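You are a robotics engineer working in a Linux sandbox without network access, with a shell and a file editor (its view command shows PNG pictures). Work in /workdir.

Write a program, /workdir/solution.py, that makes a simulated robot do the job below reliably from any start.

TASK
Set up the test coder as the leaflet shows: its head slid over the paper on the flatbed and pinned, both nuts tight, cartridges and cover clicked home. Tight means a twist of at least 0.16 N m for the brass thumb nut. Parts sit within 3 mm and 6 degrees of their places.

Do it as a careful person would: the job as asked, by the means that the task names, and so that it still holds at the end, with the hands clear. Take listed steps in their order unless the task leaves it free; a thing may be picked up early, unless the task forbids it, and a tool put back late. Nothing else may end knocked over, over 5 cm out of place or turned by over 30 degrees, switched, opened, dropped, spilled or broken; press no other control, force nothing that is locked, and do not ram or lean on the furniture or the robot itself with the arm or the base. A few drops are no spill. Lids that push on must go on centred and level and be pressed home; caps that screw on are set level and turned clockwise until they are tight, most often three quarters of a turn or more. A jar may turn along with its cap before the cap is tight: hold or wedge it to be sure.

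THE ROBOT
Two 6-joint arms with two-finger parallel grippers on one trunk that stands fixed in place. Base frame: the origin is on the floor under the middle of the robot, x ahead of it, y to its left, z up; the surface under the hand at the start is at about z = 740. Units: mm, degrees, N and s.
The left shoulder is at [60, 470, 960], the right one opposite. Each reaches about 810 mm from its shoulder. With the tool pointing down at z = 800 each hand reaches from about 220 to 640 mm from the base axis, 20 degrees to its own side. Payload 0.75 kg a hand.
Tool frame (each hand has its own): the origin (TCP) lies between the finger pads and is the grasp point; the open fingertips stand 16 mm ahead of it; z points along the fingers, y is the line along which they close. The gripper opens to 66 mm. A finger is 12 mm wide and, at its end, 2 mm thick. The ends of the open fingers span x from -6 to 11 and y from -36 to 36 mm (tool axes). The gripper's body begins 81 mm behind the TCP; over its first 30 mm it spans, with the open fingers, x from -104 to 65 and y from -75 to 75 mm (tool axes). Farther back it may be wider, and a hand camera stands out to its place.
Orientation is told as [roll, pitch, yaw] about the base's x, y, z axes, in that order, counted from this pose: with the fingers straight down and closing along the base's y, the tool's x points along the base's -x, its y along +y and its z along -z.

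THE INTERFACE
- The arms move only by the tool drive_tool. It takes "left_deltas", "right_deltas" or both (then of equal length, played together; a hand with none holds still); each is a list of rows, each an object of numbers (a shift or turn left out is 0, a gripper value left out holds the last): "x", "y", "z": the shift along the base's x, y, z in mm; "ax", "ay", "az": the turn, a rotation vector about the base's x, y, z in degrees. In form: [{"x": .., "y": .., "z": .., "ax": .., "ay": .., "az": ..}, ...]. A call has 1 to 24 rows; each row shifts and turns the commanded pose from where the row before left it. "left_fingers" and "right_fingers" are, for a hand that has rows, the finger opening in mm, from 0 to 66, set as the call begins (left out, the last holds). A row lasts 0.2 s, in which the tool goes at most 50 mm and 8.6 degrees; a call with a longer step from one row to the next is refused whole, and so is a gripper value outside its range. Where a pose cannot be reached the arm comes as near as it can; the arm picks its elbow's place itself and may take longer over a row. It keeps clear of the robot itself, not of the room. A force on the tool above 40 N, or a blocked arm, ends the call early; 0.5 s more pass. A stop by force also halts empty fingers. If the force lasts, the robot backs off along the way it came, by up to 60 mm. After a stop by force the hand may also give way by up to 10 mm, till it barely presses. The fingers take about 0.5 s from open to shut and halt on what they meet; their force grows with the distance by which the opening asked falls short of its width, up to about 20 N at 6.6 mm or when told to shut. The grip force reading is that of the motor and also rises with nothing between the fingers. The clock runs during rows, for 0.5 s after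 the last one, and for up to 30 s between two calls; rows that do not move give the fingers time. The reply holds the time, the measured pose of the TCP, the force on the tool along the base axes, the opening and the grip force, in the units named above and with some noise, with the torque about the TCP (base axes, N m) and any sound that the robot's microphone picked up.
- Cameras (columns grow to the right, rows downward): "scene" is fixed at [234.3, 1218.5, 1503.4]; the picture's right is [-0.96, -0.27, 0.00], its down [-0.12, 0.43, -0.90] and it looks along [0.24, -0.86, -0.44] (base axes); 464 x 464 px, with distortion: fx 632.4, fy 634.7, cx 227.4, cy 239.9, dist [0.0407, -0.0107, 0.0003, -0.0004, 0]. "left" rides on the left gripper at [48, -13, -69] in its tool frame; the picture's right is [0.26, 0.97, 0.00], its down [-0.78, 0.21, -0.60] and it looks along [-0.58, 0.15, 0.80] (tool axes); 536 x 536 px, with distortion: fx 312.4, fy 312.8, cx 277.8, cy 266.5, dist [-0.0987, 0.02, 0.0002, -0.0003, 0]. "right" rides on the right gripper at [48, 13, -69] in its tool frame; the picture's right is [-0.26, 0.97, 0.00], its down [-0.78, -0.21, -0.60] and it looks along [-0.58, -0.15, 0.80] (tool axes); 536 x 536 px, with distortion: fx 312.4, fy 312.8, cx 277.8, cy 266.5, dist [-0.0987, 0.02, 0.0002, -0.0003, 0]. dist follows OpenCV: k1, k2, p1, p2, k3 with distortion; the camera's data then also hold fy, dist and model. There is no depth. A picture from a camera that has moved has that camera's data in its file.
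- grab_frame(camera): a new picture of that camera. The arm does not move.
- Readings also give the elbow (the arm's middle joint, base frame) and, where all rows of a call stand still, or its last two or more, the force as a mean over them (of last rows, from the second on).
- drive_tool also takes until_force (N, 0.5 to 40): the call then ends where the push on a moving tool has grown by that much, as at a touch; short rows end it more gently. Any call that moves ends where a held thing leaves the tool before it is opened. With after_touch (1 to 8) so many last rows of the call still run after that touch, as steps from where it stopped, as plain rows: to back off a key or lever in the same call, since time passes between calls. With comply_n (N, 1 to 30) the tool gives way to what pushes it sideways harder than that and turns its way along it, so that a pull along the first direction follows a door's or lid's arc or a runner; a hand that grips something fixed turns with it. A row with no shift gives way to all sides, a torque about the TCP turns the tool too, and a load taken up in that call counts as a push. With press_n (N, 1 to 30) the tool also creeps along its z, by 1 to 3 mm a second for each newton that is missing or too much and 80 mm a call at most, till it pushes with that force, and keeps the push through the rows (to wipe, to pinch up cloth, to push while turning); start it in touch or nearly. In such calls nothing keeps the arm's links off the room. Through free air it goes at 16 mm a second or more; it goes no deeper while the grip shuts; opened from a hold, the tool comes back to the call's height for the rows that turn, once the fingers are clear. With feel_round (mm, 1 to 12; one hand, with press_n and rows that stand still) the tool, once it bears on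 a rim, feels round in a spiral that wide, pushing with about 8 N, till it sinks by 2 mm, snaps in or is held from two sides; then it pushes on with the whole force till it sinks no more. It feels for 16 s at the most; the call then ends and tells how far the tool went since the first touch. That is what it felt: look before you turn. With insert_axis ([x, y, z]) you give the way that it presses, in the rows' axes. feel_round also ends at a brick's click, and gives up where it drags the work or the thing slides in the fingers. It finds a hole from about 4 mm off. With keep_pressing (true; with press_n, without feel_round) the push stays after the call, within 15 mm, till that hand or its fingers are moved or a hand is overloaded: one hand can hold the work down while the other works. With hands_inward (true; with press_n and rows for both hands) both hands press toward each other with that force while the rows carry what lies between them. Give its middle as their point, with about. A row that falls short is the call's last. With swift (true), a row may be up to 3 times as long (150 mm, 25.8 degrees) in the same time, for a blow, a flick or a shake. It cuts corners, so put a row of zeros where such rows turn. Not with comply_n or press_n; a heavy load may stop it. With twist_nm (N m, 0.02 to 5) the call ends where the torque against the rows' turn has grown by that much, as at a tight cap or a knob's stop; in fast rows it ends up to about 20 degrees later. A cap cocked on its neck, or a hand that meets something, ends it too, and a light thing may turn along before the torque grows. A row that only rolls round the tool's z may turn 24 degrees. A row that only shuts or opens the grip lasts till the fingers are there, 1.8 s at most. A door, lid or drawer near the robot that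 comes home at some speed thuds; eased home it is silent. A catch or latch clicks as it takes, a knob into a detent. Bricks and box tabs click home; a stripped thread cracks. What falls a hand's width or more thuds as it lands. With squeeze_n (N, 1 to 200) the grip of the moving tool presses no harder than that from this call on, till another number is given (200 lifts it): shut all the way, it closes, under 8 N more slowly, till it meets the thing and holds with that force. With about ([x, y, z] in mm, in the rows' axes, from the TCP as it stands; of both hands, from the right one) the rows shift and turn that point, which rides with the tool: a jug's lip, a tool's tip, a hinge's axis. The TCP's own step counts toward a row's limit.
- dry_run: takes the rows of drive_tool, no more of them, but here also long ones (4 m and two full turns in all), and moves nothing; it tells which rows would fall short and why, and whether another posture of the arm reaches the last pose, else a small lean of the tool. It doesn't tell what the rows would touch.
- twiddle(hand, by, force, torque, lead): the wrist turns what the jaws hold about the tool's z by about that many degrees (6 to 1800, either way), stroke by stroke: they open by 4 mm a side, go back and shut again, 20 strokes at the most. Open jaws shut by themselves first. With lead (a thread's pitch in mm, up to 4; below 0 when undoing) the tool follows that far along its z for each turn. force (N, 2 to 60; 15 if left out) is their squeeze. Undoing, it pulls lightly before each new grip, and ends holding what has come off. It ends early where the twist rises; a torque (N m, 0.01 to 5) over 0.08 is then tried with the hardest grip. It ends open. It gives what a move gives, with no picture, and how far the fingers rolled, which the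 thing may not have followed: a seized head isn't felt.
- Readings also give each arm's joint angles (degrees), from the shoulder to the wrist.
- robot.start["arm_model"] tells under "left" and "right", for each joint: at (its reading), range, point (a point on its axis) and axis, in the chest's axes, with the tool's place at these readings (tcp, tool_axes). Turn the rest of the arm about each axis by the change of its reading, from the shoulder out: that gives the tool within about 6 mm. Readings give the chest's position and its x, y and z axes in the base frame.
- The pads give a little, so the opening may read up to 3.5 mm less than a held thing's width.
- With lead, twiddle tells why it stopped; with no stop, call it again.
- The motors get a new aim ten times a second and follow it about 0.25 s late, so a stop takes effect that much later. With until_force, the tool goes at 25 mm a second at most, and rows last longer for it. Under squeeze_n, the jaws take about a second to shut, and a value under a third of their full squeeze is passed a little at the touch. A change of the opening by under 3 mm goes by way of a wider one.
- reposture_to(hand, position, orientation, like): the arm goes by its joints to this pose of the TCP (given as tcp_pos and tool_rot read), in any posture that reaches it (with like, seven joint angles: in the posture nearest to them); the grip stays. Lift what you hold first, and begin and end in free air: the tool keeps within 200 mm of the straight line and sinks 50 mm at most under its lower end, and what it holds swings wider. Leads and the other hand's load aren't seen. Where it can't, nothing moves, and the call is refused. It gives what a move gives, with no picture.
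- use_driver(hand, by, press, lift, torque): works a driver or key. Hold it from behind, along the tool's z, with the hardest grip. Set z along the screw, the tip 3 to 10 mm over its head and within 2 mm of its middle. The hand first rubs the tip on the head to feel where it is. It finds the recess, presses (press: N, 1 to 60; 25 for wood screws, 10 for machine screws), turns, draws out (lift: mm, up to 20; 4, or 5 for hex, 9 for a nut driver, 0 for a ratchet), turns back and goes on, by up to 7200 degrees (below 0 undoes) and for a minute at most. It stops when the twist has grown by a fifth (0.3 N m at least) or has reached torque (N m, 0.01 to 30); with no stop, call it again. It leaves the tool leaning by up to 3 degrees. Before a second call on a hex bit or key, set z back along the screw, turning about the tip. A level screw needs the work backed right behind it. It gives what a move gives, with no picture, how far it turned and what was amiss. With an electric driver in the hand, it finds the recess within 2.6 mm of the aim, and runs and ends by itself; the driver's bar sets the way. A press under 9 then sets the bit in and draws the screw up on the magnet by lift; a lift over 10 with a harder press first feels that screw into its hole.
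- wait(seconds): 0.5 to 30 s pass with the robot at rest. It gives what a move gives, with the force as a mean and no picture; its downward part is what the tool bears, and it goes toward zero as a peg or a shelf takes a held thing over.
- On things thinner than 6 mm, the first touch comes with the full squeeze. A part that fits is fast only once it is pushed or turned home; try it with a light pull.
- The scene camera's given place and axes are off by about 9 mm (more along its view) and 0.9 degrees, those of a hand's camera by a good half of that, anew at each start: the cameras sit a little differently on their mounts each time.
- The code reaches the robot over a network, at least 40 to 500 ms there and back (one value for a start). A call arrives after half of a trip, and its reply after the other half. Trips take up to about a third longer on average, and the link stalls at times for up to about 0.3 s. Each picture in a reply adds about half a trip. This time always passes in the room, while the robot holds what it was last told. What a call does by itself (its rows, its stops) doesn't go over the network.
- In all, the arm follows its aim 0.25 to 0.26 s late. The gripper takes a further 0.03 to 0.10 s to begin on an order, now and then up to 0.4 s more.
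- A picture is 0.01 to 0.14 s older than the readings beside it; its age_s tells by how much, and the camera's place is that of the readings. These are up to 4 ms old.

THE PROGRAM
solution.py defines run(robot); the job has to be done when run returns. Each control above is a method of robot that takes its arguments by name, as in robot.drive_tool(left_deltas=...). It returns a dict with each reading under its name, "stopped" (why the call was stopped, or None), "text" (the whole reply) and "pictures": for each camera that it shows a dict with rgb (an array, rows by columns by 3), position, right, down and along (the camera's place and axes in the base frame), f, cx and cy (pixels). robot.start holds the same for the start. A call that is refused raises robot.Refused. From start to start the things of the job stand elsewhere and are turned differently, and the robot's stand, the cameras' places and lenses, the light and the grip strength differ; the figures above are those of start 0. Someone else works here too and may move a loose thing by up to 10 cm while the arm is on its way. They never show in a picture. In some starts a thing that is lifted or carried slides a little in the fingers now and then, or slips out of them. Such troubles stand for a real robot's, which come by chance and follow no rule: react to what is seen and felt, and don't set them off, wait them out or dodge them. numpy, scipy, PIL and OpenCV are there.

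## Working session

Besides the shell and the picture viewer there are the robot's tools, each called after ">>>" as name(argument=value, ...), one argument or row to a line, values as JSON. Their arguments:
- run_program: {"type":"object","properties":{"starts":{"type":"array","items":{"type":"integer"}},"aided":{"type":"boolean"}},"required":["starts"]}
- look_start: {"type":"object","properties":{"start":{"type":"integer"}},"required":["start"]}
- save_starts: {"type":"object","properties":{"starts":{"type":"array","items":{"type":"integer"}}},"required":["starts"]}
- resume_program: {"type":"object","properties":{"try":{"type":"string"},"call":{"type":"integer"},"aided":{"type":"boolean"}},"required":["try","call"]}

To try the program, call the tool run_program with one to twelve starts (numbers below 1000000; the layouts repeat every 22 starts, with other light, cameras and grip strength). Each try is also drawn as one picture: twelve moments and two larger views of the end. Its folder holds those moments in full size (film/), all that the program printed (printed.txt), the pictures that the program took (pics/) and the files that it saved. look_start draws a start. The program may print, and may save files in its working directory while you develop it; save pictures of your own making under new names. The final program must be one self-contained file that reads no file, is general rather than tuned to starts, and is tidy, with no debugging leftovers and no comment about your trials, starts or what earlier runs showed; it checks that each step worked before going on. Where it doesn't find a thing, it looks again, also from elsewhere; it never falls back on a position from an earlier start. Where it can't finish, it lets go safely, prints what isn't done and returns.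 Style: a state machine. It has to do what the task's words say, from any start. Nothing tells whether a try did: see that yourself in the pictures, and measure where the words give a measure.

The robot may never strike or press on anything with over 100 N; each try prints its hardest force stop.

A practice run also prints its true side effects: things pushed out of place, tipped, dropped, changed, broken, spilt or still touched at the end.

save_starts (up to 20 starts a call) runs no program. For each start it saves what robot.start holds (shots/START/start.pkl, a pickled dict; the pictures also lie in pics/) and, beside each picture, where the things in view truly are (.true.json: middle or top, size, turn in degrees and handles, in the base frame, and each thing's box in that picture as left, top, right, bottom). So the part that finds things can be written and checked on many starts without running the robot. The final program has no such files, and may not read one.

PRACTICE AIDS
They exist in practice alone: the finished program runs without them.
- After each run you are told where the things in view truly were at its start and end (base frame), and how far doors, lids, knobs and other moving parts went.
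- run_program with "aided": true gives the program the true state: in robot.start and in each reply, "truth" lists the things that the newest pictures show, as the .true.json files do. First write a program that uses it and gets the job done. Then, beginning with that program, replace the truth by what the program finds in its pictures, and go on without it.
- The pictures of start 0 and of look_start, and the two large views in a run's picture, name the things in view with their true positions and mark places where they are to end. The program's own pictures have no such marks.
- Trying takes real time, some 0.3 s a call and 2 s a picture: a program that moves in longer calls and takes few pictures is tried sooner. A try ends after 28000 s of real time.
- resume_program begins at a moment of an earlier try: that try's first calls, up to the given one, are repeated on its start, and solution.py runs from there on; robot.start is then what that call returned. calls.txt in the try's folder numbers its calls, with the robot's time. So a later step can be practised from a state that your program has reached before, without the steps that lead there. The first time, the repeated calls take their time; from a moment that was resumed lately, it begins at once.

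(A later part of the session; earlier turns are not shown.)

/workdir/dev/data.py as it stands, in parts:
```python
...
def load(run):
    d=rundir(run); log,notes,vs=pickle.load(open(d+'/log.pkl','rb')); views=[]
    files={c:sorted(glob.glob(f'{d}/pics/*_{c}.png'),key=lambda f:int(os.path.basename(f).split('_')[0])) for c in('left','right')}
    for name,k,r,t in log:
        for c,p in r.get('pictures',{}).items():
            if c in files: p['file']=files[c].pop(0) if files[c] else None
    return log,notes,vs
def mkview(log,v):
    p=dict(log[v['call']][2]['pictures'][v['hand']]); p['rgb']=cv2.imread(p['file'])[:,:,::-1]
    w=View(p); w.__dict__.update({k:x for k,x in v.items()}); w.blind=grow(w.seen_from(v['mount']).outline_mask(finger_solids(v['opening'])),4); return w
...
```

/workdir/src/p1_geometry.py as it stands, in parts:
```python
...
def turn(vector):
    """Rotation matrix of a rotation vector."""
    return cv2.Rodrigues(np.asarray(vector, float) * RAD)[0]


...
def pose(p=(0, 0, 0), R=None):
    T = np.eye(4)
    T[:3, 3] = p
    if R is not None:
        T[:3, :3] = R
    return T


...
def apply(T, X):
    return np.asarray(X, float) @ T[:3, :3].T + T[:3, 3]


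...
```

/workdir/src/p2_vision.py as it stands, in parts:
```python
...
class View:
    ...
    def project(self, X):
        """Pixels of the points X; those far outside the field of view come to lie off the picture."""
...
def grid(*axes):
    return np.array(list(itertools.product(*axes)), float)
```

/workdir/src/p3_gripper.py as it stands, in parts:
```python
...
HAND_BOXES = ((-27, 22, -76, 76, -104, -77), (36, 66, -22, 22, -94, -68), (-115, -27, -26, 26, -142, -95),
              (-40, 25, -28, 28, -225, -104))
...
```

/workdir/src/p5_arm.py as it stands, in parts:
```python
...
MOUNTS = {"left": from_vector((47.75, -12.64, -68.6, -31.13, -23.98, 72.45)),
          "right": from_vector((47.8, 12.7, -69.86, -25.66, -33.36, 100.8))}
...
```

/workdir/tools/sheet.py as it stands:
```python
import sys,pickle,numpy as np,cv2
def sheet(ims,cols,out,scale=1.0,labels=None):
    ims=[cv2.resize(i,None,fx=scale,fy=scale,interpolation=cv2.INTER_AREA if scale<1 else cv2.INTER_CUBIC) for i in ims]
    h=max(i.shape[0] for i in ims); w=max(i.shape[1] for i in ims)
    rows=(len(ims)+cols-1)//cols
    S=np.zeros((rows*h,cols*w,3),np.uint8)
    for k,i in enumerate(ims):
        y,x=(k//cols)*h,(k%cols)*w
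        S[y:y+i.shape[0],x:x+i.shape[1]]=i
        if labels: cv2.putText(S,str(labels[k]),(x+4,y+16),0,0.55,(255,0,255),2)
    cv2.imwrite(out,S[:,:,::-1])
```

```bash
cd /workdir; cat src/p11_*.py src/p12_*.py
```

```text
from p10_hand import *  # local
# ---------------------------------------------------------------------------------------------
# Taking, setting down and fitting parts.
# ---------------------------------------------------------------------------------------------


SLANT, SLANT_REACH = 4.5, 2.3
STROKE, NUT_TWIST = 300.0, 0.23
DIAGONALS = unit([(0.8, 1, 0), (-0.8, -1, 0), (-0.8, 1, 0), (0.8, -1, 0)])
SPIRAL = np.array([turn(52 * k * EZ)[:, 0] * (0.6 + 0.16 * k) * (k < 17) for k in range(1, 18)])


class Missing(Trouble):
    """A part is not where it was thought to be."""

    def __init__(self, part, place):
        super().__init__("the " + part.kind.name + " is not where it was")
        self.part, self.place = part, place


class Handler(Hand):
    def __init__(self, robot, name, scene):
        super().__init__(robot, name, scene)
        self.width = 0.0

    def grasp(self):
        return Grasp(inverse(self.part.pose), self.width)

    def check_hold(self):
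        if self.opening < self.width - 7:
            part, self.part = self.part, None
            raise Missing(part, apply(self.tool, part.middle))

    def pick(self, part, move):
        """Takes a part up. Tells whether it still lay as the move was planned for."""
        before = part.pose
        self.travel(self.joints(shifted(move.tool, move.way)), move.opening)
        if not self.sees(self.look(), part):
            raise Missing(part, part.middle)
        change = part.pose @ inverse(before)
        if np.linalg.norm(apply(change, move.tool[:3, 3]) - move.tool[:3, 3]) > 7:
            return False
        goal = change @ move.tool
        self.glide(shifted(goal, 0.3 * move.way))
        say('  pick miss1', self.miss(shifted(goal, 0.3 * move.way)))  # dev
        self.glide(shifted(goal, 0.1 * move.way), 5.0)
        say('  pick miss2', self.miss(shifted(goal, 0.1 * move.way)))  # dev
        self.glide(goal, 3.0, free=False)
        say('  pick miss3', self.miss(goal))  # dev
        off = (inverse(goal) @ self.tool @ np.r_[PINCH, 1])[:3] - PINCH
        self.set_fingers(0)
        say('  shut', round(self.opening, 1), 'of', move.grasp.width)  # dev
        if abs(self.opening - move.grasp.width + 1) > 5:
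            self.set_fingers(move.opening)
            self.withdraw()
            raise Trouble("the " + part.kind.name + " did not come between the fingers")
        self.part, self.grip, self.width, part.holder = part, move.grasp, move.grasp.width, self
        part.pose = shifted(inverse(move.grasp.pose), -off * (1, 0, 1))
        self.withdraw()
        self.check_hold()
        self.look()
        return True

    def over(self, place, height):
        """The tool pose that holds the part this far above a place."""
        return raised(place, height) @ inverse(self.part.pose)

    def offset(self, place):
        """Where the held part's foot is, from a place."""
        return (self.tool @ self.part.pose)[:3, 3] - place[:3, 3]

    def let_go(self, T):
        part, self.part = self.part, None
        part.pose, part.holder = T, None
        self.set_fingers(self.width + LET_GO)

    def set_down(self, move):
        part = self.part
        self.travel(self.joints(self.over(move.place, 30)))
        self.check_hold()
        self.look()
        self.glide(self.over(move.place, 6))
        self.glide(self.over(move.place, -1), 2.5, free=False)
        say('  set down', self.offset(move.place))  # dev
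        self.let_go(shifted(move.place, self.offset(move.place) * (1, 1, 0)))
        part.restings += 1
        self.withdraw()

    def height(self, place):
        return self.offset(place)[2]

    def bear_down(self, depth, force, sideways=np.zeros((1, 3))):
        """Lowers the held part, then keeps that force on it while it goes along the sideways shifts."""
        down = np.outer((0.4, 0.8, 1, 1), depth * -EZ if np.isscalar(depth) else depth)
        forces = force * np.r_[0, 0, 0.5, np.ones(1 + len(sideways))]
        self.rub(self.part.pose[:3, 3], np.vstack([down, down[-1] + sideways]), forces)

    def come_down(self, place, lead):
        """Brings the held part to just above where it would touch, with a last look on the way."""
        self.glide(self.over(place, lead + 10), 5.0)
        self.look()
        self.glide(self.over(place, lead + 5.5), 4.0)
        self.glide(self.over(place, lead + 3), 3.0)

    def enter(self, place, lead, way=None):
        """Feels for the opening with the held part and tells whether its foot went in.

        It goes round in a spiral, or it leans one way and slides that way until its lower edge catches.
        """
        start = place if way is None else displaced(place, np.r_[-SLANT_REACH * way, SLANT * np.cross(EZ, way)])
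        self.come_down(start, lead)
        miss = self.offset(start) - lead * EZ  # dev
        self.bear_down((lead - 0.7) * EZ - self.offset(start), 3.0,
                       SPIRAL if way is None else np.outer(np.linspace(0.8, 2 * SLANT_REACH + 1.5, 7), way))
        say('  TRY', self.part.kind.name, way, 'miss', miss, 'slid', self.offset(place) - lead * EZ, self.force[2])  # dev
        for _ in range(3):
            if self.is_blocked or self.height(place) < lead - 4.5:
                break
            self.bear_down(self.offset(place) * (-0.5, -0.5, 0) - 2.5 * EZ, 2.5)
            say('    pushed', self.offset(place) - lead * EZ, self.force[2])  # dev
        return self.height(place) < lead - (4.5 if self.is_blocked else 3.0)

    def lift_off(self, place, height):
        self.glide(raised(self.tool, height - self.height(place)), 5.0, free=False)
        self.check_hold()

    def press_home(self, place, clicks):
        """Presses the entered part down to its place and tells whether it got there."""
        if self.height(place) > 7:
            self.glide(self.over(place, 3), 3.0, free=False)
        for attempt, force in enumerate((6, 10, 14, 18, 22) if clicks else (4, 5, 7, 9, 12)):
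            is_high = self.height(place) > (5 if clicks or attempt == 0 else 0)
            self.bear_down(np.clip(self.height(place) + 0.5, 0, 4), force, SPIRAL if is_high else np.zeros((1, 3)))
            say('  PRESS', force, self.offset(place), self.force[2], self.has_clicked)  # dev
            if self.has_clicked if clicks else self.height(place) < 1.2 and self.is_blocked:
                return True
        return False

    def fit(self, seat, move):
        part, place = self.part, move.place
        self.travel(self.joints(self.over(place, seat.lead + 15)))
        self.check_hold()
        self.look()
        self.has_clicked = False
        for way in (None, *DIAGONALS[:2], None, *DIAGONALS[2:], None, *DIAGONALS):
            if part.kind is NUT:
                if self.start_thread(place, seat.lead):
                    self.tighten(place)
                    break
            elif self.enter(place, seat.lead, way) and self.press_home(place, seat.clicks):
                break
            self.lift_off(place, seat.lead + 15)
        else:
            raise Trouble("the " + part.kind.name + " does not go in")
        self.ease()
        self.let_go(place)
        part.seat = seat
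        self.withdraw()
        self.sees(self.look(), copy.copy(part))

    def unwind(self, fingers=None):
        """Rolls the wrist back to where a stroke begins."""
        self.roll(-STROKE / 2 - self.side * self.q[5], fingers=fingers)

    def start_thread(self, place, lead):
        """Sets the nut on its stud, turns it and tells whether the thread holds against a light pull."""
        self.unwind()
        place = place @ spin(turn_of(inverse(place) @ self.tool @ self.part.pose)[2])
        self.come_down(place, lead)
        self.bear_down((lead - 0.7) * EZ - self.offset(place), 3.0, 0.7 * SPIRAL)
        say('  NUT on', self.offset(place), self.force)  # dev
        self.roll(STROKE)
        height = self.height(place)
        say('  NUT turned', self.offset(place), self.force)  # dev
        self.glide(raised(self.tool, 7), 2.0, free=False)
        say('  NUT pulled', self.offset(place), self.force)  # dev
        self.check_hold()
        return self.height(place) < height + 3.5

    def tighten(self, place):
        """Turns the started nut, stroke by stroke, until it has twice held against the twist."""
        turned, stops = STROKE, 0
        for _ in range(20):
            self.ease()
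            self.unwind(self.width + 16)
            upright = turn_onto(self.tool[:3, 2], -EZ) @ self.tool[:3, :3]
            goal = pose(place[:3, 3] + (TIP[2] + max(7.5, 12 - turned / 360)) * EZ, upright)
            say('  regrip', self.miss(goal, PINCH * EZ), self.force)  # dev
            if stops:
                self.glide(raised(goal, 7), 4.0)
                self.look()
            if not self.settle(goal, 1.3, PINCH * EZ):
                raise Trouble("the hand does not come round the nut")
            self.ease()
            before, is_near = self.q[5], stops > 0 or turned > 1400
            self.roll(*((170, 9.0) if is_near else (STROKE, ROW_ROLL)), fingers=0, twist_nm=NUT_TWIST)
            stroke = abs(self.q[5] - before)
            say('  STROKE', round(stroke), round(turned), self.miss(goal, PINCH * EZ), self.force, 'twist %.2f' % self.twist, round(self.opening, 1), self.reply['stopped'], nut_truth(self))  # dev
            stops = stops + 1 if "torque" in str(self.reply["stopped"]) and self.opening > self.width - 7 else 0
            turned += stroke
            if stops > 1 and stroke < 70:
                return turned
        raise Trouble("the nut does not come tight")

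    def measure_head(self, view):
        """Finds how far along its rail the head stands."""
        scene = self.scene
        fit = fit_shape([view], scene.head, pose((0, scene.head_y, 0)), (0.3, 10, 0.3, 0.1, 0.1, 0.1), (16, 10, 6, 4, 3, 2),
                        pose((HOLDER_X, scene.head_y, HOLDER_TOP)), scene.frame.solids + self.screens())
        say('   head %.2f %.0f' % (fit.share, fit.expected), to_vector(fit.pose))  # dev
        if fit.share > 0.5 and fit.expected > 30:
            scene.head_y = fit.pose[1, 3]
        return fit.share > 0.5 and fit.expected > 30

    def slide_head(self, move, target):
        """Grips the head and slides it along its rail."""
        scene, start = self.scene, self.scene.head_y
        self.travel(self.joints(shifted(move.tool, move.way)), move.opening)
        self.measure_head(self.look())
        goal = shifted(move.tool, (scene.head_y - start) * EY)
        self.glide(shifted(goal, 0.2 * move.way))
        self.glide(goal, 4.0, free=False)
        self.set_fingers(0)
        say('  shut', round(self.opening, 1), 'of', move.grasp.width, self.miss(goal))  # dev
        gripped_at, lead = self.tool[1, 3] - scene.head_y, 0.0
        for _ in range(6):
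            way = target - scene.head_y
            if abs(way) < 0.5:
                break
            self.glide(shifted(goal, (target - start + lead * np.sign(way)) * EY), 8.0 if abs(way) > 8 else 1.0, free=False)
            scene.head_y = self.tool[1, 3] - gripped_at
            lead += (target - scene.head_y) * np.sign(way)
            say('  slid', round(scene.head_y, 2), 'lead', round(lead, 1), self.force, self.reply.get('sound'), self.reply['stopped'])  # dev
        self.set_fingers(move.opening)
        self.withdraw()
        self.measure_head(self.look(with_head=False))
from p11_handling import *  # local
# ---------------------------------------------------------------------------------------------
# The job, as a state machine. Each state is a method that returns the next state.
# ---------------------------------------------------------------------------------------------

REGRASP_COST = 3.0
SLIDE = "slide the head over the paper"
STEPS = GUIDE_SEATS + NUT_SEATS + [ROLLER_SEAT, SLIDE, PIN_SEAT] + BAY_SEATS + [COVER_SEAT, EYE_SEAT]
WITHIN_REACH = np.array([(170.0, 780.0), (-720.0, 740.0)])
HEAD_GRASPS = [grasp for grip in (((RAIL_X, 0, 116), EX, 40, 0.5), ((HOLDER_X, 31, 60), EX, 49), ((HOLDER_X, -31, 60), EX, 49),
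                                  ((HOLDER_X, RING_Y, 60), EX, 29)) for grasp in grasps_round(*grip) if grasp.pose[2, 2] < -0.3]


class Job:
    def __init__(self, robot):
        self.robot, self.scene = robot, Scene()
        self.hands = [Handler(robot, name, self.scene) for name in ("left", "right")]
        self.hands[0].other, self.hands[1].other = self.hands[::-1]
        self.steps = list(STEPS)
        self.hand, self.move, self.is_direct = None, None, False
        self.lost_at = None
        self.troubles = 0

    def run(self):
        state = self.survey
        while state is not None:
            say('STATE', state.__name__, 'cpu %.0f' % time.process_time())  # dev
            try:
                state = state()
            except Trouble as trouble:
                say('TROUBLE', trouble)  # dev
                state = self.after(trouble)

    def after(self, trouble):
        self.troubles += 1
        if isinstance(trouble, Missing):
            self.scene.parts.remove(trouble.part)
            self.lost_at = trouble.place
        if self.troubles > 4:
            print("Not done:", trouble)
            return None
        return self.recover

    def recover(self):
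        for hand in self.hands:
            if hand.part is not None:
                self.hand = hand
                hand.withdraw()
                return self.carry
        return self.choose

    def cells(self, area, pitch):
        cells = grid(*(np.arange(low, high + 1, pitch) for low, high in area), [12])
        return cells + np.outer(ground(cells), EZ)

    def survey(self):
        scene, left = self.scene, self.hands[0]
        views = {hand: [hand.view_of(self.robot.start["pictures"][hand.name])] for hand in self.hands}
        for hand in self.hands:
            hand.find_own_mount(views[hand])
        if not left.find_coder(views[left][0]):
            for posture in left.outlooks(330)[::7]:
                left.travel(posture, OPEN)
                if left.find_coder(left.snap()):
                    break
            else:
                raise Trouble("the coder is not to be seen")
        scene.is_found = True
        left.other.calibration.place(left.calibration.base)
        area = WITHIN_REACH + left.calibration.base[:2, 3:]
        cells = self.cells(area + ((70, -40), (80, -60)), 33)
        need = np.full(len(cells), 2.0)
        for hand in self.hands:
            for view in itertools.islice(hand.look_round(cells, need), 6):
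                views[hand].append(view)
                if scene.leaflet is None and len(views[hand]) > 3:
                    leaflet, match = find_leaflet(views[hand], scene.coder())
                    scene.leaflet = leaflet if match > 0.6 else None
            hand.set_fingers(24)
            views[hand].append(hand.look())
            hand.find_own_mount(views[hand])
            for view in views[hand]:
                view.pose = hand.calibration.tool(view.q) @ hand.calibration.mount
            hand.table_tone[:] = table_tone(views[hand], cells - 11 * EZ, scene.coder().solids + scene.solids())
        views = views[left] + views[left.other]
        scene.table = table_extent(views, scene, area)
        scene.parts.append(Part(ROLLER, ROLLER_IN_RACK))
        find_parts(views, scene, scene.table)
        say('table', scene.table.ravel(), 'leaflet', None if scene.leaflet is None else to_vector(scene.leaflet), [(p.kind.name, p.middle) for p in scene.parts])  # dev
        return self.choose

    def loose(self, kind):
        return [part for part in self.scene.parts if part.kind is kind and part.seat is None]

    def choose(self):
        if not self.steps:
            return self.finish
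        if self.steps[0] is SLIDE:
            return self.slide
        return self.fetch if self.loose(self.steps[0].kind) and self.lost_at is None else self.search

    def search(self):
        """Looks for a missing part: where it was lost first, then all over the table."""
        scene, count = self.scene, len(self.scene.parts)
        areas = [(scene.table, 33, 300)]
        if self.lost_at is not None:
            near = np.clip(self.lost_at[:2, None] + (-140, 140), scene.table[:, :1], scene.table[:, 1:])
            areas.insert(0, (near, 16, 220))
        self.lost_at = None
        for area, pitch, height in areas:
            cells, views = self.cells(area, pitch), []
            need = np.full(len(cells), 2.0)
            for hand in sorted(self.hands, key=lambda each: each.side * apply(inverse(each.calibration.base), cells).mean(0)[1]):
                for view in itertools.islice(hand.look_round(cells, need, height), 6):
                    views.append(view)
                    find_parts(views[-3:], scene, area)
                    if len(scene.parts) > count and (self.steps[0] is SLIDE or self.loose(self.steps[0].kind)):
                        say('found', [(p.kind.name, p.middle) for p in scene.parts[count:]])  # dev
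                        return self.choose
        raise Trouble("a part is not to be found")

    def ways_to_seat(self, obstacles):
        seat = self.steps[0]
        moves = [seat_moves(hand, obstacles, self.scene.place_of(seat), seat, seat.kind.grasps) for hand in self.hands]
        return [move for each in moves for move in each if move.cost < np.inf]

    def ways_to_take(self, part):
        """The best move to take a part with, its cost up to the seat, and whether it leads straight there."""
        obstacles = self.scene.obstacles(part)
        onward = self.ways_to_seat(obstacles)
        if not onward:
            raise Trouble("no way to fit the " + part.kind.name)
        then = {(way.hand, way.grasp): way.cost for way in onward}
        for skews in ([(0, 0, 0)], SKEWS):
            moves = [move for hand in self.hands
                     for move in pick_moves(hand, obstacles, part.kind, part.pose, part.kind.grasps, skews) if move.cost < np.inf]
            if moves:
                break
        options = [(move.cost + then.get((move.hand, move.grasp), np.inf), True, move) for move in moves]
        detour = REGRASP_COST * (1 + part.restings)
        if min(options, key=lambda option: option[0], default=[0])[0] > cheapest(onward).cost + cheapest(moves).cost + detour:
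            relay = Relay(self.scene, obstacles, part.kind, onward)
            for move in sorted(moves, key=lambda move: move.cost)[:70]:
                if move.cost + detour + relay.then.min() < min(option[0] for option in options):
                    options.append((move.cost + detour + relay.estimate(move.hand, move.grasp), False, move))
        return min(options, key=lambda option: option[0], default=(np.inf, False, NO_MOVE))

    def fetch(self):
        (cost, self.is_direct, move), part = min(((self.ways_to_take(part), part) for part in self.loose(self.steps[0].kind)),
                                                 key=lambda option: option[0][0])
        if cost == np.inf or part.restings > 4:
            self.steps.pop(0)  # dev
            raise Trouble("no way to take the " + part.kind.name)
        self.hand = move.hand
        say('FETCH', part.kind.name, move.hand.name, 'cost %.1f %.1f' % (cost, move.cost), 'direct' if self.is_direct else 'staged', 'width', move.grasp.width, 'lean %.0f' % angle_between(move.tool[:3, 2], -EZ), part.middle)  # dev
        return self.carry if move.hand.pick(part, move) else self.fetch

    def carry(self):
        hand, seat, scene = self.hand, self.steps[0], self.scene
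        obstacles = scene.obstacles()
        for grasp in (hand.grasp(), hand.grip) if self.is_direct else ():
            (self.move,) = seat_moves(hand, obstacles, scene.place_of(seat), seat, [grasp])
            if self.move.cost < np.inf:
                return self.fit
        relay = Relay(scene, obstacles, seat.kind, self.ways_to_seat(obstacles))
        self.move = cheapest([relay.best_move(hand, grasp) for grasp in (hand.grasp(), hand.grip)])
        if self.move.cost == np.inf:
            raise Trouble("nowhere to set the " + seat.kind.name + " down")
        return self.rest

    def rest(self):
        say('REST cost %.1f' % self.move.cost, to_vector(self.move.place), 'lean %.0f' % angle_between(self.move.tool[:3, 2], -EZ))  # dev
        self.hand.set_down(self.move)
        return self.choose

    def fit(self):
        say('FIT', self.steps[0].kind.name, 'cost %.1f' % self.move.cost, 'lean %.0f' % angle_between(self.move.tool[:3, 2], -EZ), 'q', self.hand.joints(self.move.tool))  # dev
        part = self.hand.part
        self.hand.fit(self.steps[0], self.move)
        part.seat = self.steps.pop(0)
        self.troubles = 0
        return self.choose

    def slide(self):
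        scene, start = self.scene, self.scene.head_y
        if abs(start) < 1.0:
            self.steps.pop(0)
            return self.choose
        for share in (1, 0.6, 0.35):
            target, options = start * (1 - share), []
            for hand in self.hands:
                costs = 0
                for scene.head_y in (target, (start + target) / 2, start):
                    tools = pose((0, scene.head_y, 0)) @ np.array([grasp.pose for grasp in HEAD_GRASPS])
                    obstacles = scene.obstacles()
                    costs = costs + np.concatenate([way_costs(hand, obstacles, tools[k:k + 1], grasp.width + 12, HOVER * EZ)
                                                    for k, grasp in enumerate(HEAD_GRASPS)])
                options += [Move(cost / 3 + grasp.cost, hand, tool, HOVER * EZ, grasp.width + 12, grasp)
                            for cost, tool, grasp in zip(costs, tools, HEAD_GRASPS)]
            move = cheapest(options)
            if move.cost < (7 if share == 1 else np.inf):
                say('SLIDE', move.hand.name, 'cost %.1f' % move.cost, 'to', target, 'width', move.grasp.width, 'lean %.0f' % angle_between(move.tool[:3, 2], -EZ))  # dev
                move.hand.slide_head(move, target)
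                self.slides = getattr(self, 'slides', 0) + 1  # dev
                if self.slides > 3: return None  # dev
                return self.choose
        raise Trouble("no way to grip the head")

    def finish(self):
        for hand in self.hands:
            hand.park()
        return None


def run(robot):
    Job(robot).run()
```

```bash
cd /workdir; cat dev/rec.py tools/t_plan.py tools/t_exh.py dev/lay.py tools/build.py tools/ed.py
```

```text
from p12_job import *  # local
# ---- development wrapper (not part of the final program) ----
import pickle, time, traceback
np.set_printoptions(precision=1,suppress=True,linewidth=200)
class Recorder:
    def __init__(s,robot):
        s._r=robot; s.start=robot.start; s.Refused=robot.Refused; s.log=[('start',{},s._strip(robot.start),0)]; s.notes=[]; s.t0=time.time(); s.views=[]; s.last=robot.start
    def _strip(s,r):
        r=dict(r); r['pictures']={c:{k:v for k,v in p.items() if k!='rgb'} for c,p in r.get('pictures',{}).items()}; return r
    def __getattr__(s,name):
        def call(**k):
            r=getattr(s._r,name)(**k); s.log.append((name,k,s._strip(r),time.time()-s.t0)); s.last=r
            odd=[l for l in r.get('text','').split('\n') if not l.startswith(('left','right','chest','time_s','stops so far'))] if name=='drive_tool' else None
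            if odd: say('    REPLY',odd)
            return r
        return call
    def flush(s,keep=0):
        while len(s.views)>keep:
            c,h,v,m,q,x=s.views.pop(0)
            s.done.append(dict(call=c,hand=h,pose=v.pose,opening=v.opening,mount=m,q=q,table_tone=v.table_tone,**{a:getattr(v,a,None) for a in('share','expected','held_fit','target')},**x))
    done=[]
    def save(s):
        s.flush(); pickle.dump((s.log,s.notes,s.done),open('log.pkl','wb'))
REC=None
def say(*a):
    with open('say.txt','a') as f: print('[%d]'%(len(REC.log)-1),*a,file=f)
_view_of=Hand.view_of
def view_of(s,picture):
    v=_view_of(s,picture)
    p=s.part; REC.flush(24)
    REC.views.append((len(REC.log)-1 if picture is not REC.start['pictures'].get(s.name) else 0,s.name,v,s.calibration.mount,s.q,dict(head_y=s.scene.head_y,held=None if p is None else (p.kind.name,p.pose),parts=[(x.kind.name,x.pose,x.seat is not None) for x in s.scene.parts if x.holder is None],leaflet=s.scene.leaflet)))
    return v
Hand.view_of=view_of
def main(robot): Job(robot).run()
def run(robot):
    global REC
    REC=Recorder(robot)
    try: main(REC)
    except Exception: traceback.print_exc(file=__import__('sys').stdout); say('CRASH',traceback.format_exc())
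    finally: REC.save(); print('calls',len(REC.log),'pics',len(REC.done),'real',round(time.time()-REC.t0),'cpu',round(time.process_time()))
def nut_truth(h):
    r=h.robot.grab_frame(camera=h.name)
    return [(t['centre'][2], t['yaw']) for t in r.get('truth') or [] if 'nut' in t['name'] and t['centre'][2] > 770]
# runs the planner through a whole job with ideal hands
import sys; sys.path.insert(0,'/workdir/dev')
from lay import *
import p12_job,p11_handling
p12_job.time=time
def pick(s,part,move):
    s.travel(s.joints(shifted(move.tool,move.way)),move.opening); s.part,s.width,part.holder=part,move.grasp.width,s; part.pose=inverse(move.grasp.pose); s.opening=s.width; return True
def set_down(s,move):
    s.travel(s.joints(s.over(move.place,30))); p=s.part; s.part=None; p.pose,p.holder=move.place,None; p.restings+=1; s.q=s.joints(raised(move.tool,45))
def fit(s,seat,move):
    s.travel(s.joints(s.over(move.place,seat.lead+15))); p=s.part; s.part=None; p.pose,p.holder=move.place,None; s.q=s.joints(raised(move.tool,45))
def slide(s,move,target):
    s.travel(s.joints(shifted(move.tool,move.way)),move.opening); s.q=s.joints(shifted(move.tool,move.way+(target-s.scene.head_y)*EY)); s.scene.head_y=target
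def swing(s,stops,speed=1,fingers=None):
    s.q=stops[-1]; s.opening=fingers or s.opening; return True
def search(s): print('   missing',s.steps.pop(0).kind.name); return s.choose
Handler.pick,Handler.set_down,Handler.fit,Handler.slide_head,Handler.swing,Handler.withdraw=pick,set_down,fit,slide,swing,lambda s:None
Job.search=search
V='-v' in sys.argv
def short(*a):
    if V and a[0]!='STATE': print(*a)
    elif a[0]=='FETCH': print(' |',a[1].split()[0 if 'cart' in a[1] else -1][:3],a[2][0].upper(),a[3].split()[-1],end='')
    elif a[0]=='FIT': print(' fit',a[2][5:],end='')
    elif a[0]=='SLIDE': print(' | slide',a[1][0].upper(),a[2][5:],a[6],end='')
    elif a[0]=='TROUBLE': print(' !!',a[1],end='')
p12_job.say=short
if __name__=='__main__':
  for s in [int(a) for a in sys.argv[1:] if a!='-v']:
    sc,hands,M=layout(s); t=time.time(); job=Job(hands[0].robot); job.scene=sc; sc.is_found=True
    for h in job.hands: h.scene=sc; h.calibration.place(pose(-M))
    job.survey=job.choose; print(s,M[:2],end=''); job.run(); print(' t=%.0f'%(time.time()-t),flush=True)
import sys; sys.path.insert(0,'/workdir/dev')
from lay import *
HARD=[(2,BLACK,(221,-31)),(3,PIN,(200,107)),(4,RED,(191,119)),(7,PIN,(198,83)),(13,PIN,(64,-146)),(14,PIN,(199,12)),(16,GUIDE,(248,-119)),(18,PIN,(218,197)),(0,RED,(190,224)),(2,GUIDE,(263,-130)),(6,RED,(230,125)),(15,RED,(205,42))]
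R=Rotation.random(150000,random_state=0).as_matrix(); R=R[(R[:,2,2]<-.05)&(np.abs(R[:,2,1])<.62)]
if __name__=='__main__':
 for s,k,xy in [HARD[int(a)] for a in sys.argv[1:]]:
    sc,hands,M=layout(s); p=min(sc.parts,key=lambda p:np.linalg.norm(p.middle[:2]-xy)); k=p.kind
    pts={PIN:[(0,0,38),(0,0,25)],GUIDE:[(0,0,11),(-18,0,11),(18,0,11)]}.get(k,[(0,0,53),(-12,0,53),(12,0,53),(0,0,35)])
    print('L',s,k.name,p.middle,'axis',p.pose[:2,2 if k is PIN else 0])
    for hy in (145.3,0):
      sc.head_y=hy; ob=sc.obstacles(p)
      for h in hands:
        rows=[]
        for pt in pts:
            T=np.tile(np.eye(4),(len(R),1,1)); T[:,:3,:3]=R; T[:,:3,3]=apply(p.pose,pt)-R@(2.5,0,12)
            q=h.calibration.joints(T); ok=np.flatnonzero(within_range(q))
            if not len(ok): continue
            room=np.concatenate([ob.room(h,q[ok[i:i+1500]],40) for i in range(0,len(ok),1500)])
            y=R[ok,:,1]; tilt=np.abs(np.arcsin(y[:,2]))/RAD; ax=p.pose[:3,2 if k is PIN else 0]; skew=np.abs(np.arcsin(unit(y*(1,1,0))@ax))/RAD
            rows.append(np.c_[room,tilt,skew,np.arccos(-R[ok,2,2])/RAD,q[ok,2],R[ok,2,0]])
        if rows:
            a=np.vstack(rows); out=''
            for t in (8,20,38):
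                b=a[(a[:,1]<t)&(a[:,0]>0)]
                out+=' | tilt<%d: '%t+('none, best room %.0f'%a[a[:,1]<t,0].max(initial=-99) if not len(b) else 'n%d room %.0f skew %.0f-%.0f lean %.0f-%.0f'%(len(b),b[:,0].max(),b[:,2].min(),b[:,2].max(),b[:,3].min(),b[:,3].max()))
            print('   head %3.0f'%hy,h.name[0],out,flush=True)
from data import *
from layouts import things
LF=[(285,337,-7.5),(243,307,-18),(285,283,6),(249,380,-4.5),(288,313,-6),(294,313,-10.5),(321,307,0),(303,390,-9),(237,294,6),(312,277,-6),(315,284,-3),(252,377,4.5),(276,397,-19.5),(273,360,-18),(243,386,-1.5),(186,390,1.5),(243,404,6),(276,353,-16.5),(267,360,-9),(255,263,0),(195,297,-1.5),(255,374,1.5)]
EXTRA={16:[('paper guide',248,212,-2)],18:[('lock pin',668,297,-37)]}
def layout(s):
    T=things(s)+[dict(name=n,centre=[x,y,750],yaw=a) for n,x,y,a in EXTRA.get(s,[])]; H=[t for t in T if t['name']=='coder head'][0]['centre']; M=np.array([H[0]-74,H[1]-147,740.])
    sc=Scene(); sc.leaflet=on_table(*LF[s%22]); sc.parts=[p for p in (from_truth({**t,'p':t['centre']-M}) for t in T) if p]; sc.table=np.array([[-165,325],[-550,650.]])
    for p,k in zip([p for p in sc.parts if p.kind is BLUE],np.roll([BLACK,BLUE,RED],s)): p.kind=k
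    rb=type('r',(),dict(start=pickle.load(open(f'/workdir/shots/{s}/start.pkl','rb'))))
    hands=[Hand(rb,h,sc) for h in('left','right')]
    for h in hands: h.calibration.place(pose(-M))
    return sc,hands,M
SEATS=GUIDE_SEATS+NUT_SEATS+[ROLLER_SEAT,PIN_SEAT]+BAY_SEATS+[COVER_SEAT,EYE_SEAT]
import sys,glob,re
# usage: build.py [dev files...]  (no args: the final program)
fs=sorted(glob.glob('/workdir/src/p*.py'),key=lambda f:int(re.search(r'/p(\d+)_',f).group(1)))
drop=('# local',) if sys.argv[1:] else ('# local','# dev')
parts=[''.join(l for l in open(f) if not l.rstrip().endswith(drop)).strip('\n') for f in fs+sys.argv[1:]]
open('/workdir/solution.py','w').write('\n\n\n'.join(parts)+'\n')
compile(open('/workdir/solution.py').read(),'solution.py','exec')
print('built',sum(p.count('\n')+3 for p in parts),'lines')
def sub(f,a,b,n=1):
    f='/workdir/src/'+f if not f.startswith('/') else f
    import glob
    f=glob.glob(f+'*')[0] if not f.endswith('.py') else f
    s=open(f).read(); assert s.count(a)>=1,(f,a); open(f,'w').write(s.replace(a,b) if n==0 else s.replace(a,b,n))
def cut(f,a,b,new):
    """replaces from a up to (not including) b; b=None: to the end"""
    import glob
    f='/workdir/src/'+f if not f.startswith('/') else f
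    f=glob.glob(f+'*')[0] if not f.endswith('.py') else f
    s=open(f).read(); i=s.index(a); j=len(s) if b is None else s.index(b,i+1); open(f,'w').write(s[:i]+new+s[j:])
```

```bash
cd /workdir; cat dev/x_hand.py; ls runs | cut -d_ -f1 | uniq -c | tr '\n' ';'; ls view | head -50; cat dev/data.py
```

```text
def main(robot):
    scene,L,R,views=survey(robot,4)
    R.travel(solve(pose((380,-200,980),FINGERS_DOWN),1))
    z=unit((np.sin(15*RAD),-np.cos(15*RAD),0)); x=np.array([np.cos(15*RAD),np.sin(15*RAD),0]); T=pose((345,110,1075),np.c_[x,np.cross(z,x),z])
    q=solve(T,-1); say(q); L.swing([q]); n=len(REC.views); out=[]
    for a,w in ((0,66),(45,66),(90,66),(135,66),(180,66),(-45,66),(-90,66),(-135,66),(0,30),(180,30),(90,0),(0,0)):
        g=solve(pose((380,-200,980),turn(a*EZ)@FINGERS_DOWN),1)
        if abs(g[5])>172: continue
        R.swing([g],fingers=w); R.set_fingers(w); v=L.snap(); out.append((a,R.opening,inverse(R.tool)@v.pose))
    REC.notes.append(('hand',n,out))
      1 002;      1 004;      1 005;      1 006;      1 007;      4 008;      2 009;      2 010;     12 011;      1 012;      4 013;      1 014;      2 015;      3 016;      3 017;      2 018;      6 019;a.png
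all_left.png
all_right.png
all_scene.png
b.png
c.png
left.png
right.png
import os; os.environ['OPENBLAS_NUM_THREADS']='1'
import sys,glob,pickle,re,time; sys.path[:0]=['/workdir/src','/workdir/dev','/workdir/tools']
for f in sorted(glob.glob('/workdir/src/p*.py'),key=lambda f:int(re.search(r'/p(\d+)_',f).group(1)))[-1:]: exec('from %s import *'%os.path.basename(f)[:-3])
from sheet import sheet
np.set_printoptions(precision=1,suppress=True,linewidth=200)
def rundir(r): return r if r.startswith('/') else '/workdir/runs/'+r
def load(run):
    d=rundir(run); log,notes,vs=pickle.load(open(d+'/log.pkl','rb')); views=[]
    files={c:sorted(glob.glob(f'{d}/pics/*_{c}.png'),key=lambda f:int(os.path.basename(f).split('_')[0])) for c in('left','right')}
    for name,k,r,t in log:
        for c,p in r.get('pictures',{}).items():
            if c in files: p['file']=files[c].pop(0) if files[c] else None
    return log,notes,vs
def mkview(log,v):
    p=dict(log[v['call']][2]['pictures'][v['hand']]); p['rgb']=cv2.imread(p['file'])[:,:,::-1]
    w=View(p); w.__dict__.update({k:x for k,x in v.items()}); w.blind=grow(w.seen_from(v['mount']).outline_mask(finger_solids(v['opening'])),4); return w
def truths(log):
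    T=[]
    for name,k,r,t in log:
        for x in r.get('truth') or []:
            if not any(u['name']==x['name'] and np.linalg.norm(np.subtract(u['centre'],x['centre']))<3 for u in T): T.append(x)
    return T
def survey(run):
    log,notes,vs=load(run); views=[]; lf=None
    for hand,base,mount,cams,leaf in notes:
        lf=leaf
        for v,c in zip([v for v in vs if v['hand']==hand],cams): views.append(mkview(log,{**v,'pose':c,'mount':mount}))
    T=truths(log); H=[t for t in T if t['name']=='coder head'][0]['centre']; M=np.array([H[0]-74,H[1]-147,740.])
    sc=Scene(); sc.leaflet=lf
    return views,sc,[{**t,'p':np.array(t['centre'])-M} for t in T if t['name'] not in('coder head','leaflet')],M
def show(im): return (255*(im/255.)**.75).astype(np.uint8)
def crop(view,X,mm=45,size=150,shape=None,others=(),col=(0,255,0)):
    c=view.project(np.asarray(X,float)); r=mm*view.focal[0]/((X-view.eye)@view.pose[:3,2]); s=size/(2*r)
    A=np.array([[-s,0,size/2+s*c[0]],[0,-s,size/2+s*c[1]]]); im=cv2.warpAffine(show(view.rgb),A,(size,size),flags=cv2.INTER_CUBIC)
    if shape is not None:
        t=Trace(view,shape,others)
        if len(t.index):
            g,tr=t.search(2)
            for p,a,b in zip(t.pixels@A[:,:2].T+A[:,2],g,tr): cv2.circle(im,tuple(np.round(p*16).astype(int)),12,col if b>0 and abs(a)<1.2 else (255,0,255),-1,cv2.LINE_AA,4)
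    return im
SURVEYS=sorted(glob.glob('/workdir/runs/01[01]_*'))
NAMES={'paper guide':GUIDE,'hold-down roller':ROLLER,'lock pin':PIN,'photo eye':EYE,'brass thumb nut':NUT,'print cartridge':BLUE,'head cover':COVER}
def from_truth(t,views=None):
    k=NAMES.get(t['name']); c=t['p']
    if k is None: return None
    if k is ROLLER: return Part(k,ROLLER_IN_RACK)
    if k is BLUE and views:
        X=c+(0,0,30); cols=[v.sample(v.tones,v.project(X[None])[None])[0,0] for v in views if v.shows(v.project(X))]
        if cols:
            r,g,b=np.log(np.median(cols,0)); k=RED if r-g>.25 else BLUE if b-r>.25 else BLACK
    return Part(k,on_table(c[0],c[1],t['yaw']+(-90 if k in(PIN,COVER) else 90))@k.stances[0])
def tone(views,sc,M):
    cells=grid(np.arange(280,700,15),np.arange(-560,560,15),[741])-M; sol=sc.coder().solids+sc.solids()
    for h in('left','right'):
        S=[v.sample(v.tones,seen_points(v,cells,sol)[1][None])[0] for v in views if v.hand==h and len(seen_points(v,cells,sol)[0])]
        for v in views:
            if v.hand==h: v.table_tone=np.log(np.median(np.vstack(S),0))
```

```bash
cd /workdir; grep -l "" runs/012*/say.txt; cat > tools/t_hand2.py <<'EOF'
import sys; sys.path.insert(0,'/workdir/dev')
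from data import *
import glob
for d in sorted(glob.glob('/workdir/runs/01[24]_*')):
    log,notes,vs=load(d)
    for n in notes:
        if n[0]=='hand': print(d,n[1],[(a,round(w)) for a,w,T in n[2]])
EOF
timeout 100 python3 tools/t_hand2.py; cat tools/t_hand.py
```

```text
runs/012_start12/say.txt
/workdir/runs/012_start12 13 [(0, 65), (45, 65), (90, 65), (135, 65), (180, 65), (-45, 65), (-90, 65), (0, 30), (180, 30), (90, 0), (0, 0)]
import sys; sys.path.insert(0,'/workdir/dev')
from data import *
log,notes,vs=load('012_start12'); _,n,out=notes[-1]; ims=[]; V=[]
for (a,w,T),v in zip(out,vs[n:]):
    view=mkview(log,v); view.pose=T; V.append((a,w,view))
    e=unit(view.eye*(1,1,0)); u=np.cross(EZ,e); k=np.argmax(np.abs(u)); 
    us=np.arange(-130,130,.6); zs=np.arange(-230,30,.6); X=us[None,:,None]*u+zs[:,None,None]*EZ
    im=show(np.clip(view.sample(view.rgb,view.project(X))*1.6,0,255))
    for z in range(-220,30,20):
        cv2.putText(im,str(z),(0,int((z+230)/.6)+4),0,.35,(255,255,0))
        for x in range(-120,130,20): cv2.circle(im,(int((x+130)/.6),int((z+230)/.6)),1,(255,0,255) if x else (0,255,0),-1)
    cv2.putText(im,'right=%s d=%.0f'%(u[:2],np.linalg.norm(view.eye[:2])),(150,12),0,.45,(255,255,0)); ims.append(im)
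if __name__=='__main__': sheet(ims,4,'/workdir/view/a.png')
```

```bash
cd /workdir; cat > tools/t_hand2.py <<'EOF'
import sys; sys.path.insert(0,'/workdir/dev')
from data import *
log,notes,vs=load('012_start12'); _,n,out=notes[-1]; ims=[]
for k in [int(a) for a in sys.argv[1:]]:
    (a,w,T),v=out[k],vs[n+k]
    view=mkview(log,v); view.pose=T
    P=view.project(grid((-115,70),(-80,80),(-170,20))); c=view.project(np.array([-10,0,-75.])); r=190; s=750/(2*r)
    A=np.array([[-s,0,375+s*c[0]],[0,-s,375+s*c[1]]]); im=cv2.warpAffine((255*np.clip(view.rgb/160.,0,1)**.6).astype(np.uint8),A,(750,750),flags=cv2.INTER_CUBIC)
    for box in HAND_BOXES:
        C=grid(*np.reshape(box,(3,2)))
        for i in range(8):
            for j in range(i):
                if (C[i]!=C[j]).sum()==1:
                    p=view.project(np.linspace(C[i],C[j],8))@A[:,:2].T+A[:,2]; cv2.polylines(im,[np.round(p*16).astype(np.int32)],False,(0,255,0),1,cv2.LINE_AA,4)
    cv2.putText(im,'eye %s'%view.eye,(5,15),0,.5,(255,255,0)); ims.append(im)
sheet(ims,2,'/workdir/view/a.png')
EOF
timeout 100 python3 tools/t_hand2.py 0 2 4 6
```

```text
(no output)
```

View /workdir/view/a.png

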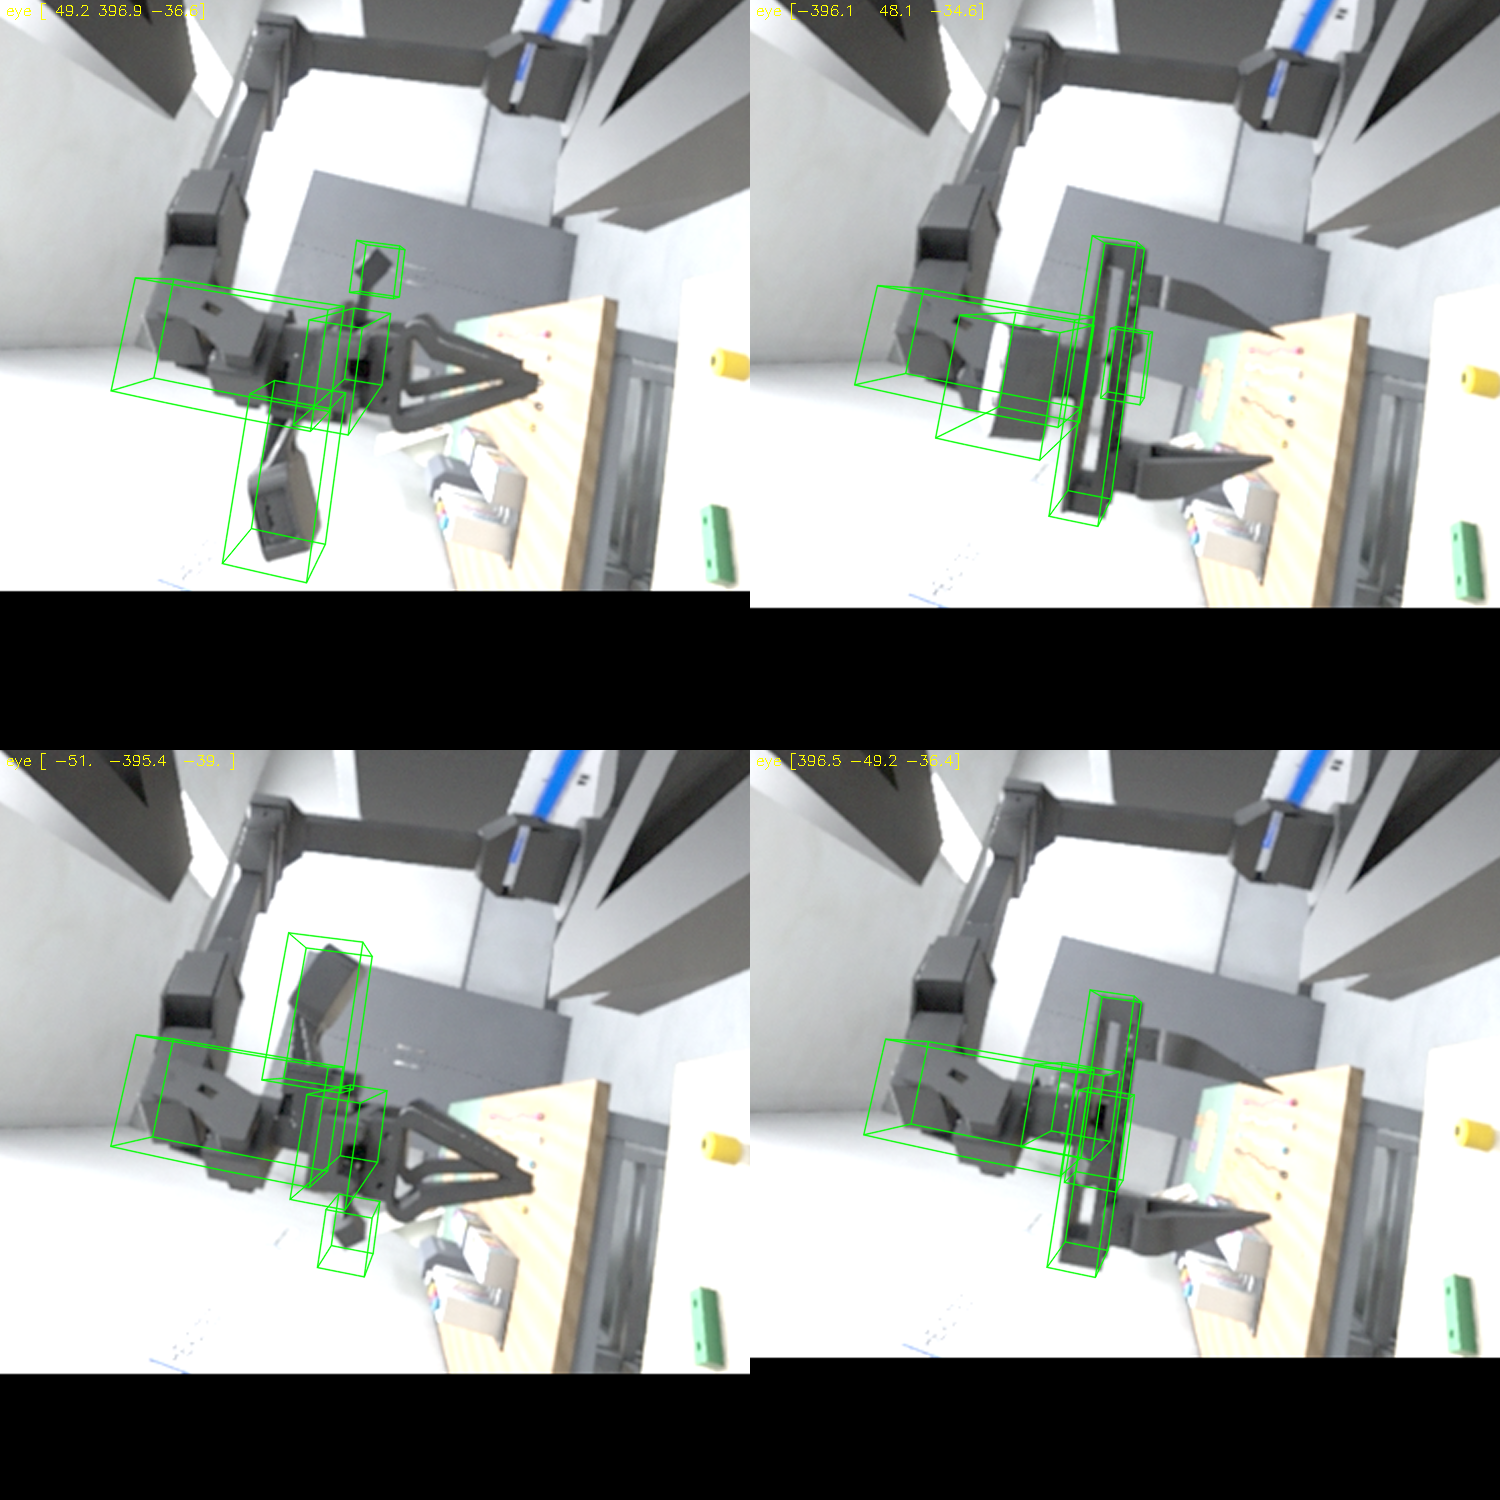

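```bash
cd /workdir; cat > tools/t_hand2.py <<'EOF'
import sys; sys.path.insert(0,'/workdir/dev')
from data import *
log,notes,vs=load('012_start12'); _,n,out=notes[-1]; ims=[]
cam=MOUNTS['right']
B=[(pose(),(-26,21,-75,75,-103,-81)),(cam,(-8,8,-8,8,-17,0)),(pose((-82.5,0,-104.7),turn((0,25,0))),(-21,21,-21,21,-23,0)),(pose(),(-62,-26,-14,14,-126,-108)),(pose(),(-36,18,-25,25,-225,-103))]
for k in [int(a) for a in sys.argv[1:]]:
    (a,w,T),v=out[k],vs[n+k]
    view=mkview(log,v); view.pose=T
    c=view.project(np.array([-15,0,-85.])); r=85; s=500/(2*r)
    A=np.array([[-s,0,250+s*c[0]],[0,-s,250+s*c[1]]]); im=cv2.warpAffine((255*np.clip(view.rgb/130.,0,1)**.6).astype(np.uint8),A,(500,500),flags=cv2.INTER_CUBIC)
    for F,box in B:
        C0=grid(*np.reshape(box,(3,2))); C=apply(F,C0)
        for i in range(8):
            for j in range(i):
                if (C0[i]!=C0[j]).sum()==1:
                    p=view.project(np.linspace(C[i],C[j],8))@A[:,:2].T+A[:,2]; cv2.polylines(im,[np.round(p*16).astype(np.int32)],False,(0,255,0),1,cv2.LINE_AA,4)
    cv2.putText(im,'eye %s'%view.eye,(5,15),0,.5,(255,255,0)); ims.append(im)
sheet(ims,3,'/workdir/view/a.png')
EOF
timeout 100 python3 tools/t_hand2.py 0 1 3 4 5 6
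```

```text
(no output)
```

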